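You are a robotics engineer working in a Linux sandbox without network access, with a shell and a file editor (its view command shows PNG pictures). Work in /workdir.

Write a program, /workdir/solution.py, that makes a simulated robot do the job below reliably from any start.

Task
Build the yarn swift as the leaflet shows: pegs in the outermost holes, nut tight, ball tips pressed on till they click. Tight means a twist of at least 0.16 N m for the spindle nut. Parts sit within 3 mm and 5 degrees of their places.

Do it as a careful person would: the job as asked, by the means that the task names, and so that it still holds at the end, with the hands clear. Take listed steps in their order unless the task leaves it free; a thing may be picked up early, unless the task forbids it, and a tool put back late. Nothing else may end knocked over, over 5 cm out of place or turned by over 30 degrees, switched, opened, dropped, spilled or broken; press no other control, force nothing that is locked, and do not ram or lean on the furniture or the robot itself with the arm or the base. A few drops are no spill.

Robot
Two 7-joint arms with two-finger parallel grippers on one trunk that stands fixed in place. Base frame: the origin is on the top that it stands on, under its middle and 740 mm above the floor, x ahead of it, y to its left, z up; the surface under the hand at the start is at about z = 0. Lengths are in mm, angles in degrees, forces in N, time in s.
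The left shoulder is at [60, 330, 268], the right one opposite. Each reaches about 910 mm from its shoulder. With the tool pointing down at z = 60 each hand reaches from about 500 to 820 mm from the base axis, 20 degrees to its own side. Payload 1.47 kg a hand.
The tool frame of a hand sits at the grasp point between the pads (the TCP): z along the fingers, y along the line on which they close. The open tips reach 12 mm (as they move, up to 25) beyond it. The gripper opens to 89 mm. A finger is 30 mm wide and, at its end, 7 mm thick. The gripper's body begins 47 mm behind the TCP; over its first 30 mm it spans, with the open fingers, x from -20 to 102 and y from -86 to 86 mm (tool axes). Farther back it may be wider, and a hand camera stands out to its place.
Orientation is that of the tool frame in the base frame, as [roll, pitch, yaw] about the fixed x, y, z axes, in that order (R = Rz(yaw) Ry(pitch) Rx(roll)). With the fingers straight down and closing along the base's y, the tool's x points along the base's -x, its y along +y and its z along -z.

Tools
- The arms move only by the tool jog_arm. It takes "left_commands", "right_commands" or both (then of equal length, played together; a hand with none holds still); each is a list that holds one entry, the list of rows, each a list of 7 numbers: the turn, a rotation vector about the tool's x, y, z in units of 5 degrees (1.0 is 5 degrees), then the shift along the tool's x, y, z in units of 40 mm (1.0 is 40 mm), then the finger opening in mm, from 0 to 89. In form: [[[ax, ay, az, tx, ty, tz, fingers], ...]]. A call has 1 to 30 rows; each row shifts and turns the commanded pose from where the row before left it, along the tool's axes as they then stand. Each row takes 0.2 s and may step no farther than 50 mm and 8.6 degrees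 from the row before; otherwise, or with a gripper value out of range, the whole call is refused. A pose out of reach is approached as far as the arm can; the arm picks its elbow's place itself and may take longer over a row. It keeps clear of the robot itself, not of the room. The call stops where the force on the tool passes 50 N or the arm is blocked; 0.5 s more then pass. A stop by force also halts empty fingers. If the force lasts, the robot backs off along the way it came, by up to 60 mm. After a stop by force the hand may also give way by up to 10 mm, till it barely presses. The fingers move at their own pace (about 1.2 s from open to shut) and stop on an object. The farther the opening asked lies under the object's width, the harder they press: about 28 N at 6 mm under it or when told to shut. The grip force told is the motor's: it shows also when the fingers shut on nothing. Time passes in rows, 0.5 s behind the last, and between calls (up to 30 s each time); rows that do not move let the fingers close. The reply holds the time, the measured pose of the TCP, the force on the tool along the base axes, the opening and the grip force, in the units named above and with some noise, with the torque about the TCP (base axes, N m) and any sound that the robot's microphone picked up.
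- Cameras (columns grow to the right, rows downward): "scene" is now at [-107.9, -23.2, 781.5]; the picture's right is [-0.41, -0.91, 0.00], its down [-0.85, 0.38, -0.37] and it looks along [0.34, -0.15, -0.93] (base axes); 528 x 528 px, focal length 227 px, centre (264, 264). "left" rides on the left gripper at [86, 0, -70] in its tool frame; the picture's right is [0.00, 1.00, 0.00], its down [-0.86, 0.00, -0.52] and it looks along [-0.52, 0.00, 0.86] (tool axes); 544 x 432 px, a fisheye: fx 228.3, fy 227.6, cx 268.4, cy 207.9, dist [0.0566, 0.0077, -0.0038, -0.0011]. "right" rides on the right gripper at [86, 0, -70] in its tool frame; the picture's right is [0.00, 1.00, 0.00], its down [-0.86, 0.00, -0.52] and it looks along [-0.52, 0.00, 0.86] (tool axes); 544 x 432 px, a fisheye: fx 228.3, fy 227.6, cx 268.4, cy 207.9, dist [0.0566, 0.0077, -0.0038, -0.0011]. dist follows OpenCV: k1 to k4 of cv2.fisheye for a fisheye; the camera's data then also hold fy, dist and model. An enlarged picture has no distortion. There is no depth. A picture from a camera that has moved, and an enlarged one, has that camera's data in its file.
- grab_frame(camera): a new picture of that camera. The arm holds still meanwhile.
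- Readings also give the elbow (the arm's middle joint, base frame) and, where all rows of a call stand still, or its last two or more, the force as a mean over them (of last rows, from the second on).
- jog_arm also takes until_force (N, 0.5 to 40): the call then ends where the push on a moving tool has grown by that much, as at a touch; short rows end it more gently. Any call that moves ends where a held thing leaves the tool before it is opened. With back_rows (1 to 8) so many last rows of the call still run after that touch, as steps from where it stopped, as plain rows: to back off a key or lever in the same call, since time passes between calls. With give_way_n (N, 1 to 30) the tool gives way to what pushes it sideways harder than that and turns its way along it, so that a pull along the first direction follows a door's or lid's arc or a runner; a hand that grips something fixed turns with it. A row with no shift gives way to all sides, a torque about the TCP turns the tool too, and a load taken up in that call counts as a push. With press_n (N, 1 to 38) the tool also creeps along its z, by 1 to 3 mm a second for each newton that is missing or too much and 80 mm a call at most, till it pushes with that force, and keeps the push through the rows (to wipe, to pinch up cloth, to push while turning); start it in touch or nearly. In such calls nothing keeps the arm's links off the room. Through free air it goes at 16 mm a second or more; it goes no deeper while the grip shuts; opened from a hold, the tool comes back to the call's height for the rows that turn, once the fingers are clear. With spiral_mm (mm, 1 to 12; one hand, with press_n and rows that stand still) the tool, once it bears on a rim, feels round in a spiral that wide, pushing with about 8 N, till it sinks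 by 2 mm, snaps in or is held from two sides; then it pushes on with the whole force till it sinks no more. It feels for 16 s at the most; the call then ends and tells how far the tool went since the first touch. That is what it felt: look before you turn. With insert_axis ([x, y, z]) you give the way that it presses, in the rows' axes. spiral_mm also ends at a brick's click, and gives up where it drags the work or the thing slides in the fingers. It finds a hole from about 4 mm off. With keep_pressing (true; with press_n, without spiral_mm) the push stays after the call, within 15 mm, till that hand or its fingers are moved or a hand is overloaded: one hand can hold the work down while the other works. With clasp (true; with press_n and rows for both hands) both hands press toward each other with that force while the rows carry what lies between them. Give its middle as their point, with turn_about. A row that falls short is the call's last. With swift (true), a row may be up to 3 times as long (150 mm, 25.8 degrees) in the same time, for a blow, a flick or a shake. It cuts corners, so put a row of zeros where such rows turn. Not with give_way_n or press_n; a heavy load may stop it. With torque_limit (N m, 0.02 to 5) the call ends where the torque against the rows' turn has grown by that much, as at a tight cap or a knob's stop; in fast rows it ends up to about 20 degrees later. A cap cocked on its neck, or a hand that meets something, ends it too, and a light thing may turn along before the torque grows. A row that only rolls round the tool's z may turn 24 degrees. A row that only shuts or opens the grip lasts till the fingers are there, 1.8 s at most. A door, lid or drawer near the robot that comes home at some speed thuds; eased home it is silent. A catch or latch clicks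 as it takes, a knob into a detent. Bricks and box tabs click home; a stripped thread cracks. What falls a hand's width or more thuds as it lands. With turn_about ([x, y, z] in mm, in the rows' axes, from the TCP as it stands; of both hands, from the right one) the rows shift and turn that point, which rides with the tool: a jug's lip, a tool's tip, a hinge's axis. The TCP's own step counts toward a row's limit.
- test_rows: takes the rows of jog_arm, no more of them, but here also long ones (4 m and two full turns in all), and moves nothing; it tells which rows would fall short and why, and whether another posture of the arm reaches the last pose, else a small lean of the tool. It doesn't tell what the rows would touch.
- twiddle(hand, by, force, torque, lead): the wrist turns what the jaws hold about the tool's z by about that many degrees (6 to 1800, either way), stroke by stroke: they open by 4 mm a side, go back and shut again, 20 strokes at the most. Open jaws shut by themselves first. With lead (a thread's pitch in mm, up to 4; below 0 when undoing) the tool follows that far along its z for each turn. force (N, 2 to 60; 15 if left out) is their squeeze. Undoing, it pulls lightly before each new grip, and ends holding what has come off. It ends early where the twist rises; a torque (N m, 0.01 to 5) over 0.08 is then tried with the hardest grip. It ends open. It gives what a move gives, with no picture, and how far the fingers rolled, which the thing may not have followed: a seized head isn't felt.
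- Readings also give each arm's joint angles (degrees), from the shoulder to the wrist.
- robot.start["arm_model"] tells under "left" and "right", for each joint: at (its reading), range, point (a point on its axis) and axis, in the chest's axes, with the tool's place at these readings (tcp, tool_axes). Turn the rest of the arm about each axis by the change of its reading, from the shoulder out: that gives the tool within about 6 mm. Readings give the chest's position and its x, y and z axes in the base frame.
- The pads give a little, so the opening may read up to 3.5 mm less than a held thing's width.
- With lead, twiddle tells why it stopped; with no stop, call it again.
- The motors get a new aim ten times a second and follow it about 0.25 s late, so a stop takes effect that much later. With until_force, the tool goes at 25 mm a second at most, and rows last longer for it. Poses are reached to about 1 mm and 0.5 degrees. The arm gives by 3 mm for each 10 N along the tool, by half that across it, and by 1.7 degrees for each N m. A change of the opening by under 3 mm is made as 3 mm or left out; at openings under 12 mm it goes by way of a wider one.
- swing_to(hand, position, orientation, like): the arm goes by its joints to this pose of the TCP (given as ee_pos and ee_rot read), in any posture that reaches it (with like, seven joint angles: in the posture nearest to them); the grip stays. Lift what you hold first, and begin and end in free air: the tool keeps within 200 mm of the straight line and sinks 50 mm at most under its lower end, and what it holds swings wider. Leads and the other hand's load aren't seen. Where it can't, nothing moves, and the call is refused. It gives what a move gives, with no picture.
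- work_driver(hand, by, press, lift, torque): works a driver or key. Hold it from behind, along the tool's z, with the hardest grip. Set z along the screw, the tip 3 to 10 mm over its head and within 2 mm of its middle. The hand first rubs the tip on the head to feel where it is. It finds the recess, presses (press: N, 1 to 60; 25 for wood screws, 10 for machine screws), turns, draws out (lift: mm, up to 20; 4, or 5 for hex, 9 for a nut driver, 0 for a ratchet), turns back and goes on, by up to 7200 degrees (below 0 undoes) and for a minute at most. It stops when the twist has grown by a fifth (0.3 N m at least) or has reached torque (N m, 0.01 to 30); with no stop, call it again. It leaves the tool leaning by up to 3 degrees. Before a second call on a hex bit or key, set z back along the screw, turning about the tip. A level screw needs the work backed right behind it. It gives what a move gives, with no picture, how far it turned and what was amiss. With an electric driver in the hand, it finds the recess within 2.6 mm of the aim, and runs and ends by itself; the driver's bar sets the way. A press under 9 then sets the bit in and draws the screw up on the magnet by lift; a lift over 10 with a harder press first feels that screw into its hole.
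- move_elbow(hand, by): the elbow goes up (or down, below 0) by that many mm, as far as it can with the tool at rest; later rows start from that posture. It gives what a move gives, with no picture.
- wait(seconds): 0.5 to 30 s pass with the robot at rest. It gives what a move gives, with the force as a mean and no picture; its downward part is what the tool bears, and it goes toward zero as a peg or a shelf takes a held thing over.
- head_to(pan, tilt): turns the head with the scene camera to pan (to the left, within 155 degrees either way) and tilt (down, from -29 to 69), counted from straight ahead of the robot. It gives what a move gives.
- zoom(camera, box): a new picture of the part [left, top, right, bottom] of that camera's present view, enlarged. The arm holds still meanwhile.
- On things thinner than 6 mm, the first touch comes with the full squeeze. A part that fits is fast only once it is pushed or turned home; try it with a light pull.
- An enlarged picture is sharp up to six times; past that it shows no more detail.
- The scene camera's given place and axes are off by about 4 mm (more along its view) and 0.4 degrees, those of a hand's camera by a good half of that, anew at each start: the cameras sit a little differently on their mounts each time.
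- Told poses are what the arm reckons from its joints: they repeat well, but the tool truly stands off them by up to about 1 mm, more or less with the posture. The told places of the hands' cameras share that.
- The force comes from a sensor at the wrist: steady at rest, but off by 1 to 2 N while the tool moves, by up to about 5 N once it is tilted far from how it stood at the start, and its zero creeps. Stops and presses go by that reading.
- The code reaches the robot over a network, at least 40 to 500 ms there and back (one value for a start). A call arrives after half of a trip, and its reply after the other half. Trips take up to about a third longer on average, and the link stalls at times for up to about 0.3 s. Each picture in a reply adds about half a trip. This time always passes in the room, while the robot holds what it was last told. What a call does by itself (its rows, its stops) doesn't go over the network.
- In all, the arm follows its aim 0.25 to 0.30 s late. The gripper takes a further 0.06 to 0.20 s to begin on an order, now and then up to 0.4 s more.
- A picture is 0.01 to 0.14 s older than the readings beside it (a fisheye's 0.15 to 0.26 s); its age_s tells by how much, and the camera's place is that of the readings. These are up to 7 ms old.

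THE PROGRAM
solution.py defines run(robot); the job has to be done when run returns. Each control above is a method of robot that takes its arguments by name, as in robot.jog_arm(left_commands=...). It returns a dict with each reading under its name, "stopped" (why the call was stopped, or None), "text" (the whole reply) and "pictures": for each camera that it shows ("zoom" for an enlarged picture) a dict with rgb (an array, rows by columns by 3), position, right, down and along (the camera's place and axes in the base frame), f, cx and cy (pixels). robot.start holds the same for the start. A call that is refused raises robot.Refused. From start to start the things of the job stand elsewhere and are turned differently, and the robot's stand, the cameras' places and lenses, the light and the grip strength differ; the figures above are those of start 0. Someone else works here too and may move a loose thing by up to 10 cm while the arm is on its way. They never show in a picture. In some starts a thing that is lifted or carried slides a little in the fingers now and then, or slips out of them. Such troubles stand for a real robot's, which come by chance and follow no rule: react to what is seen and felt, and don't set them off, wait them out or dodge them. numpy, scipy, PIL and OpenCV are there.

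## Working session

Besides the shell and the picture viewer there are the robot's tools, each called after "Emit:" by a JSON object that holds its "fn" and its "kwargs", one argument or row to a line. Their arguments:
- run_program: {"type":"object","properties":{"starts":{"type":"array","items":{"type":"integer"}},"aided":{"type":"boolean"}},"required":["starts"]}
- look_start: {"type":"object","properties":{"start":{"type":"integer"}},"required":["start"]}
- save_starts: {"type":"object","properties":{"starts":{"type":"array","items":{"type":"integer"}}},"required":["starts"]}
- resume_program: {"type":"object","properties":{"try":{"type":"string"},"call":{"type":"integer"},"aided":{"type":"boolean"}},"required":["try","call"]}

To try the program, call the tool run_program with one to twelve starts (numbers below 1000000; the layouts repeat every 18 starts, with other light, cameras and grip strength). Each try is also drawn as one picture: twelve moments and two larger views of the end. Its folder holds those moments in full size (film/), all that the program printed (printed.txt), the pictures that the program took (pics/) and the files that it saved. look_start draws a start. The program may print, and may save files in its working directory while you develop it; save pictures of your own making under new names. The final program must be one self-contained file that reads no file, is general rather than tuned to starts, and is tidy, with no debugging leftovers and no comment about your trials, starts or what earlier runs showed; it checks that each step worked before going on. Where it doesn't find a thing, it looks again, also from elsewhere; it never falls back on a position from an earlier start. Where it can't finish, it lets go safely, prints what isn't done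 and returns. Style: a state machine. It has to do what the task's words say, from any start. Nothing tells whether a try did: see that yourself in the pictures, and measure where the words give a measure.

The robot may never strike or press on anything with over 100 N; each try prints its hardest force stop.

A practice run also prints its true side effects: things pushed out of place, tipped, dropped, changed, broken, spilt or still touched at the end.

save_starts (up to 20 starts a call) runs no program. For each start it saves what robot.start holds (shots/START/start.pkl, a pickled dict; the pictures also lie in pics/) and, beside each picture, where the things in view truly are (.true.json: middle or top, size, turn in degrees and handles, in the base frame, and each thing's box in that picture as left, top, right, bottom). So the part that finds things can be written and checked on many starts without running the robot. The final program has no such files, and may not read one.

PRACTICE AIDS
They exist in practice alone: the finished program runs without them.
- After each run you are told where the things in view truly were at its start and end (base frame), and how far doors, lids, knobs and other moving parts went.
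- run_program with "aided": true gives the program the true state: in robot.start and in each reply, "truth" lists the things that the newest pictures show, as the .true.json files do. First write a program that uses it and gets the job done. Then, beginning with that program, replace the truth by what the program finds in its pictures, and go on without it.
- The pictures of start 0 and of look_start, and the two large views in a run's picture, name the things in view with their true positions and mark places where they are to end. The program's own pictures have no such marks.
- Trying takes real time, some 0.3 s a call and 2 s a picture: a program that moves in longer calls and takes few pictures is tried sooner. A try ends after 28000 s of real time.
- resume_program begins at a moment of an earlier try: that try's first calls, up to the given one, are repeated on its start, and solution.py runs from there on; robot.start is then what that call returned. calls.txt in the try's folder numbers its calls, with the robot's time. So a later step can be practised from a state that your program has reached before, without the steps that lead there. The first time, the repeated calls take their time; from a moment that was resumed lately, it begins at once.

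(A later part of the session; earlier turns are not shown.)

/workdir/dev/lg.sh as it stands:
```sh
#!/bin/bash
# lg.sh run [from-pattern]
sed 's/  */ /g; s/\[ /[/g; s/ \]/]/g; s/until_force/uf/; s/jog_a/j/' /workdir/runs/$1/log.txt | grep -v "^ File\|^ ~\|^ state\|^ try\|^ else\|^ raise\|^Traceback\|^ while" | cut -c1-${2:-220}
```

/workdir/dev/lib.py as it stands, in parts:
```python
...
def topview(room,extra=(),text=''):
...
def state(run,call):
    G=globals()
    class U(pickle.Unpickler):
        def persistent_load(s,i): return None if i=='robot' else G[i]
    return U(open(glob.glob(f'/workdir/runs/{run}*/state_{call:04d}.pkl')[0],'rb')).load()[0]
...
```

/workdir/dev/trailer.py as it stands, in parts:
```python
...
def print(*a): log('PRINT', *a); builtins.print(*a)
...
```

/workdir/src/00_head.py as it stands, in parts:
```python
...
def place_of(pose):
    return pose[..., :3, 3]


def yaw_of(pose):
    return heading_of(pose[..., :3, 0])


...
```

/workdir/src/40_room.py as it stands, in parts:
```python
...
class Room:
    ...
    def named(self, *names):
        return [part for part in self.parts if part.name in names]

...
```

Emit:
{"fn": "run_program", "kwargs": {
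  "starts": [54,55,56,57,58,59,60,61,62,63,64,65]
}}

```text
start 54: the program ran to its end; ended at 233 s after 145 calls; force stops 0; side effects: none; picture: runs/037_start54/film.png
truly, at the start (base frame, mm): 
truly, at the end (base frame, mm): 
the right hand was stopped: stopped in row 6 (right hand): the force on the tool changed by as much as was asked; the commanded pose now lies on the row's line, as far along as the tool got
the foot cannot be brought to its place from where it seems to lie
the foot cannot be brought to its place from where it seems to lie
the foot cannot be brought to its place from where it seems to lie
the foot cannot be brought to its place from where it seems to lie
the foot cannot be brought to its place from where it seems to lie
the foot cannot be brought to its place from where it seems to lie
the foot cannot be brought to its place from where it seems to lie
the foot was not found
the foot was not found
Not done: foot, spacer, washer, lower arm, upper arm, washer, nut, peg, peg, peg, peg, ball, ball, ball, ball

start 55: the program ran to its end; ended at 1261 s after 723 calls; force stops 0; side effects: none; picture: runs/037_start55/film.png
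truly, at the start (base frame, mm): 
truly, at the end (base frame, mm): swift base middle [280.0, 332.0, 58.0], turned -46.0 degrees; cross foot middle [279.0, 332.0, 11.0], turned -136.0 degrees; spacer column middle [280.0, 332.0, 42.0], turned 1.0 degrees; bearing ring middle [280.0, 333.0, 92.0], turned 75.0 degrees; bearing ring middle [280.0, 332.0, 66.0], turned -13.0 degrees; swift arm middle [280.0, 332.0, 79.0], turned -40.0 degrees; swift arm middle [280.0, 332.0, 79.0], turned 51.0 degrees; yarn peg middle [153.0, 178.0, 130.0], turned -70.0 degrees; yarn peg middle [407.0, 487.0, 130.0], turned -28.0 degrees; yarn peg middle [434.0, 205.0, 130.0], turned -39.0 degrees; yarn peg middle [126.0, 460.0, 130.0], turned 34.0 degrees; spindle nut middle [280.0, 332.0, 105.0], turned 45.0 degrees; ball tip middle [153.0, 178.0, 189.0], turned 33.0 degrees; ball tip middle [433.0, 206.0, 190.0], turned 82.0 degrees; ball tip middle [407.0, 487.0, 189.0], turned 76.0 degrees; ball tip middle [126.0, 460.0, 190.0], turned 115.0 degrees
the fingers did not close on the washer
the peg is not in the fingers as it was taken
The yarn swift is built.

start 56: the program ran to its end; ended at 1271 s after 716 calls; force stops 0; side effects: none; picture: runs/037_start56/film.png
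truly, at the start (base frame, mm): 
truly, at the end (base frame, mm): swift base middle [297.0, -276.0, 58.0], turned -132.0 degrees; cross foot middle [297.0, -276.0, 11.0], turned 138.0 degrees; spacer column middle [297.0, -276.0, 42.0], turned -12.0 degrees; bearing ring middle [298.0, -276.0, 92.0], turned -47.0 degrees; swift arm middle [298.0, -276.0, 79.0], turned 48.0 degrees; swift arm middle [298.0, -276.0, 79.0], turned -41.0 degrees; yarn peg middle [447.0, -408.0, 130.0], turned -27.0 degrees; yarn peg middle [148.0, -143.0, 130.0], turned 49.0 degrees; yarn peg middle [165.0, -426.0, 130.0], turned -86.0 degrees; yarn peg middle [430.0, -127.0, 130.0], turned -10.0 degrees; spindle nut middle [297.0, -276.0, 105.0], turned 111.0 degrees; ball tip middle [165.0, -426.0, 190.0], turned 61.0 degrees; ball tip middle [429.0, -127.0, 190.0], turned 87.0 degrees; ball tip middle [148.0, -143.0, 189.0], turned 145.0 degrees; ball tip middle [447.0, -408.0, 189.0], turned 61.0 degrees
the right hand was stopped: stopped in row 7 (right hand): the held thing left the tool; the commanded pose is now the measured one
the washer did not go down to its place
The yarn swift is built.

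start 57: the program ran to its end; ended at 1080 s after 688 calls; force stops 0; side effects: none; picture: runs/037_start57/film.png
truly, at the start (base frame, mm): 
truly, at the end (base frame, mm): swift base middle [297.0, 372.0, 58.0], turned -35.0 degrees; cross foot middle [297.0, 372.0, 11.0], turned 55.0 degrees; spacer column middle [297.0, 372.0, 42.0], turned -23.0 degrees; bearing ring middle [297.0, 372.0, 92.0], turned -79.0 degrees; bearing ring middle [297.0, 372.0, 66.0], turned -11.0 degrees; swift arm middle [297.0, 372.0, 79.0], turned -39.0 degrees; swift arm middle [297.0, 372.0, 79.0], turned 51.0 degrees; yarn peg middle [453.0, 247.0, 130.0], turned -10.0 degrees; yarn peg middle [422.0, 528.0, 130.0], turned 21.0 degrees; yarn peg middle [173.0, 216.0, 130.0], turned -69.0 degrees; yarn peg middle [142.0, 498.0, 130.0], turned 36.0 degrees; spindle nut middle [297.0, 372.0, 105.0], turned 42.0 degrees; ball tip middle [142.0, 498.0, 189.0], turned 122.0 degrees; ball tip middle [453.0, 247.0, 189.0], turned 15.0 degrees; ball tip middle [173.0, 216.0, 189.0], turned 49.0 degrees; ball tip middle [422.0, 528.0, 189.0], turned 101.0 degrees
The yarn swift is built.

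start 58: the program ran to its end; ended at 1261 s after 758 calls; force stops 0; side effects: none; picture: runs/037_start58/film.png
truly, at the start (base frame, mm): 
truly, at the end (base frame, mm): swift base middle [274.0, -298.0, 58.0], turned -142.0 degrees; cross foot middle [274.0, -298.0, 11.0], turned -52.0 degrees; spacer column middle [274.0, -298.0, 42.0], turned -10.0 degrees; bearing ring middle [274.0, -299.0, 92.0], turned -38.0 degrees; swift arm middle [274.0, -298.0, 79.0], turned 50.0 degrees; swift arm middle [274.0, -298.0, 79.0], turned -40.0 degrees; yarn peg middle [121.0, -170.0, 130.0], turned 44.0 degrees; yarn peg middle [427.0, -426.0, 130.0], turned -116.0 degrees; yarn peg middle [146.0, -451.0, 130.0], turned -100.0 degrees; yarn peg middle [403.0, -145.0, 130.0], turned -24.0 degrees; spindle nut middle [274.0, -298.0, 105.0], turned -70.0 degrees; ball tip middle [122.0, -170.0, 189.0], turned 175.0 degrees; ball tip middle [427.0, -426.0, 189.0], turned 79.0 degrees; ball tip middle [403.0, -145.0, 189.0], turned 99.0 degrees; ball tip middle [146.0, -451.0, 190.0], turned 7.0 degrees
the washer did not go down to its place
the nut does not run down
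the right arm was stopped: stopped (right hand): the held thing left the tool; the commanded pose is now the measured one
The yarn swift is built.

start 59: the program ran to its end; ended at 1111 s after 711 calls; force stops 0; side effects: none; picture: runs/037_start59/film.png
truly, at the start (base frame, mm): 
truly, at the end (base frame, mm): swift base middle [283.0, 387.0, 58.0], turned -26.0 degrees; cross foot middle [283.0, 387.0, 11.0], turned -116.0 degrees; spacer column middle [283.0, 387.0, 42.0], turned 4.0 degrees; bearing ring middle [283.0, 388.0, 92.0], turned -87.0 degrees; swift arm middle [283.0, 387.0, 79.0], turned -29.0 degrees; swift arm middle [284.0, 387.0, 79.0], turned 61.0 degrees; yarn peg middle [186.0, 212.0, 130.0], turned -60.0 degrees; yarn peg middle [109.0, 484.0, 130.0], turned 45.0 degrees; yarn peg middle [381.0, 561.0, 130.0], turned 0.0 degrees; yarn peg middle [458.0, 290.0, 130.0], turned -43.0 degrees; spindle nut middle [283.0, 387.0, 105.0], turned 123.0 degrees; ball tip middle [186.0, 213.0, 189.0], turned 47.0 degrees; ball tip middle [458.0, 290.0, 189.0], turned 26.0 degrees; ball tip middle [109.0, 484.0, 190.0], turned 172.0 degrees; ball tip middle [381.0, 561.0, 189.0], turned 82.0 degrees
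The yarn swift is built.

start 60: the program ran to its end; ended at 581 s after 335 calls; force stops 0; side effects: none; picture: runs/037_start60/film.png
truly, at the start (base frame, mm): 
truly, at the end (base frame, mm): 
the foot did not go down to its place
the lower arm did not go over the spindle
the lower arm is not in the fingers as it was taken
the lower arm did not go down to its place
the lower arm is not in the fingers as it was taken
the lower arm did not go down to its place
the lower arm is not in the fingers as it was taken
the lower arm did not go over the spindle
the lower arm is not in the fingers as it was taken
the lower arm did not go over the spindle
the lower arm is not in the fingers as it was taken
Not done: lower arm, upper arm, washer, nut, peg, peg, peg, peg, ball, ball, ball, ball

start 61: the program ran to its end; ended at 1172 s after 704 calls; force stops 0; side effects: none; picture: runs/037_start61/film.png
truly, at the start (base frame, mm): 
truly, at the end (base frame, mm): swift base middle [276.0, -278.0, 58.0], turned -33.0 degrees; cross foot middle [275.0, -279.0, 11.0], turned 57.0 degrees; spacer column middle [275.0, -279.0, 42.0], turned -60.0 degrees; bearing ring middle [276.0, -278.0, 92.0], turned 26.0 degrees; swift arm middle [276.0, -279.0, 79.0], turned -36.0 degrees; swift arm middle [276.0, -279.0, 79.0], turned 53.0 degrees; yarn peg middle [396.0, -119.0, 130.0], turned 38.0 degrees; yarn peg middle [156.0, -439.0, 130.0], turned -52.0 degrees; yarn peg middle [115.0, -160.0, 130.0], turned 54.0 degrees; yarn peg middle [437.0, -397.0, 130.0], turned -6.0 degrees; spindle nut middle [276.0, -278.0, 105.0], turned 58.0 degrees; ball tip middle [436.0, -397.0, 189.0], turned 90.0 degrees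; ball tip middle [157.0, -438.0, 190.0], turned 8.0 degrees; ball tip middle [115.0, -160.0, 189.0], turned 154.0 degrees; ball tip middle [396.0, -119.0, 189.0], turned 63.0 degrees
The yarn swift is built.

start 62: the program ran to its end; ended at 1222 s after 690 calls; force stops 0; side effects: none; picture: runs/037_start62/film.png
truly, at the start (base frame, mm): 
truly, at the end (base frame, mm): swift base middle [287.0, 334.0, 58.0], turned -135.0 degrees; cross foot middle [287.0, 334.0, 11.0], turned -45.0 degrees; spacer column middle [287.0, 334.0, 42.0], turned -59.0 degrees; bearing ring middle [288.0, 333.0, 92.0], turned -29.0 degrees; bearing ring middle [287.0, 334.0, 66.0], turned -35.0 degrees; swift arm middle [288.0, 334.0, 79.0], turned 45.0 degrees; swift arm middle [288.0, 334.0, 79.0], turned -45.0 degrees; yarn peg middle [146.0, 193.0, 130.0], turned -75.0 degrees; yarn peg middle [428.0, 193.0, 130.0], turned -46.0 degrees; yarn peg middle [147.0, 475.0, 130.0], turned 30.0 degrees; yarn peg middle [430.0, 475.0, 130.0], turned -15.0 degrees; spindle nut middle [287.0, 334.0, 105.0], turned 69.0 degrees; ball tip middle [427.0, 194.0, 190.0], turned 88.0 degrees; ball tip middle [147.0, 476.0, 189.0], turned 94.0 degrees; ball tip middle [430.0, 475.0, 189.0], turned 58.0 degrees; ball tip middle [146.0, 193.0, 190.0], turned -15.0 degrees
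The yarn swift is built.

start 63: the program ran to its end; ended at 1330 s after 783 calls; force stops 0; side effects: none; picture: runs/037_start63/film.png
truly, at the start (base frame, mm): 
truly, at the end (base frame, mm): swift base middle [289.0, 315.0, 58.0], turned -136.0 degrees; cross foot middle [288.0, 315.0, 11.0], turned -46.0 degrees; spacer column middle [288.0, 315.0, 42.0], turned -66.0 degrees; bearing ring middle [289.0, 314.0, 92.0], turned -6.0 degrees; bearing ring middle [288.0, 315.0, 66.0], turned 24.0 degrees; swift arm middle [289.0, 315.0, 79.0], turned 39.0 degrees; swift arm middle [289.0, 315.0, 79.0], turned -51.0 degrees; yarn peg middle [163.0, 470.0, 130.0], turned 25.0 degrees; yarn peg middle [135.0, 190.0, 130.0], turned -110.0 degrees; yarn peg middle [444.0, 441.0, 130.0], turned -35.0 degrees; yarn peg middle [416.0, 160.0, 130.0], turned -81.0 degrees; spindle nut middle [289.0, 315.0, 105.0], turned 51.0 degrees; ball tip middle [416.0, 160.0, 189.0], turned 48.0 degrees; ball tip middle [163.0, 470.0, 190.0], turned 122.0 degrees; ball tip middle [136.0, 191.0, 190.0], turned 32.0 degrees; ball tip middle [444.0, 440.0, 189.0], turned 120.0 degrees
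the left hand was stopped: stopped in row 4 (left hand): the held thing left the tool; the commanded pose is now the measured one
the foot did not go down to its place
the lower arm did not go down to its place
the lower arm is not in the fingers as it was taken
the left hand was stopped: stopped in row 6 (left hand): the held thing left the tool; the commanded pose is now the measured one
The yarn swift is built.

start 64: the program ran to its end; ended at 564 s after 331 calls; force stops 1, the hardest at 50 N; side effects: none; picture: runs/037_start64/film.png
truly, at the start (base frame, mm): 
truly, at the end (base frame, mm): swift base middle [323.0, 208.0, 58.0], turned -144.0 degrees; cross foot middle [323.0, 208.0, 11.0], turned -53.0 degrees; spacer column middle [323.0, 208.0, 42.0], turned -69.0 degrees; bearing ring middle [44.0, -252.0, 4.0], turned -92.0 degrees; bearing ring middle [323.0, 208.0, 66.0], turned -71.0 degrees; swift arm middle [323.0, 209.0, 79.0], turned 37.0 degrees; swift arm middle [323.0, 209.0, 79.0], turned -53.0 degrees; yarn peg middle [204.0, -34.0, 64.0], turned -87.0 degrees; yarn peg middle [258.0, -32.0, 64.0], turned -87.0 degrees; yarn peg middle [313.0, -29.0, 64.0], turned -87.0 degrees; yarn peg middle [368.0, -27.0, 64.0], turned -87.0 degrees; spindle nut middle [41.0, -123.0, 8.0], turned -21.0 degrees; ball tip middle [128.0, -93.0, 12.0], turned 22.0 degrees; ball tip middle [169.0, -201.0, 12.0], turned 0.0 degrees; ball tip middle [209.0, -136.0, 12.0], turned -9.0 degrees; ball tip middle [273.0, -107.0, 12.0], turned 13.0 degrees
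the fingers did not close on the washer
the fingers did not close on the washer
the right hand was stopped: stopped in row 3 (right hand): the held thing left the tool; the commanded pose is now the measured one
the right hand was stopped: stopped in row 3 (right hand): the held thing left the tool; the commanded pose is now the measured one
the washer cannot be brought to its place from where it seems to lie
the washer cannot be brought to its place from where it seems to lie
the washer cannot be brought to its place from where it seems to lie
the washer cannot be brought to its place from where it seems to lie
the washer is not where it was seen
the washer is not where it was seen
Not done: washer, nut, peg, peg, peg, peg, ball, ball, ball, ball

start 65: the program ran to its end; ended at 393 s after 244 calls; force stops 0; side effects: none; picture: runs/037_start65/film.png
truly, at the start (base frame, mm): 
truly, at the end (base frame, mm): 
the spacer did not go down to its place
the spacer is not in the fingers as it was taken
the left arm was stopped: stopped (left hand): the held thing left the tool; the commanded pose is now the measured one
the spacer is not where it was seen
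the spacer is not where it was seen
the spacer is not where it was seen
the spacer is not where it was seen
the spacer is not where it was seen
the spacer is not where it was seen
the spacer is not where it was seen
Not done: spacer, washer, lower arm, upper arm, washer, nut, peg, peg, peg, peg, ball, ball, ball, ball
```

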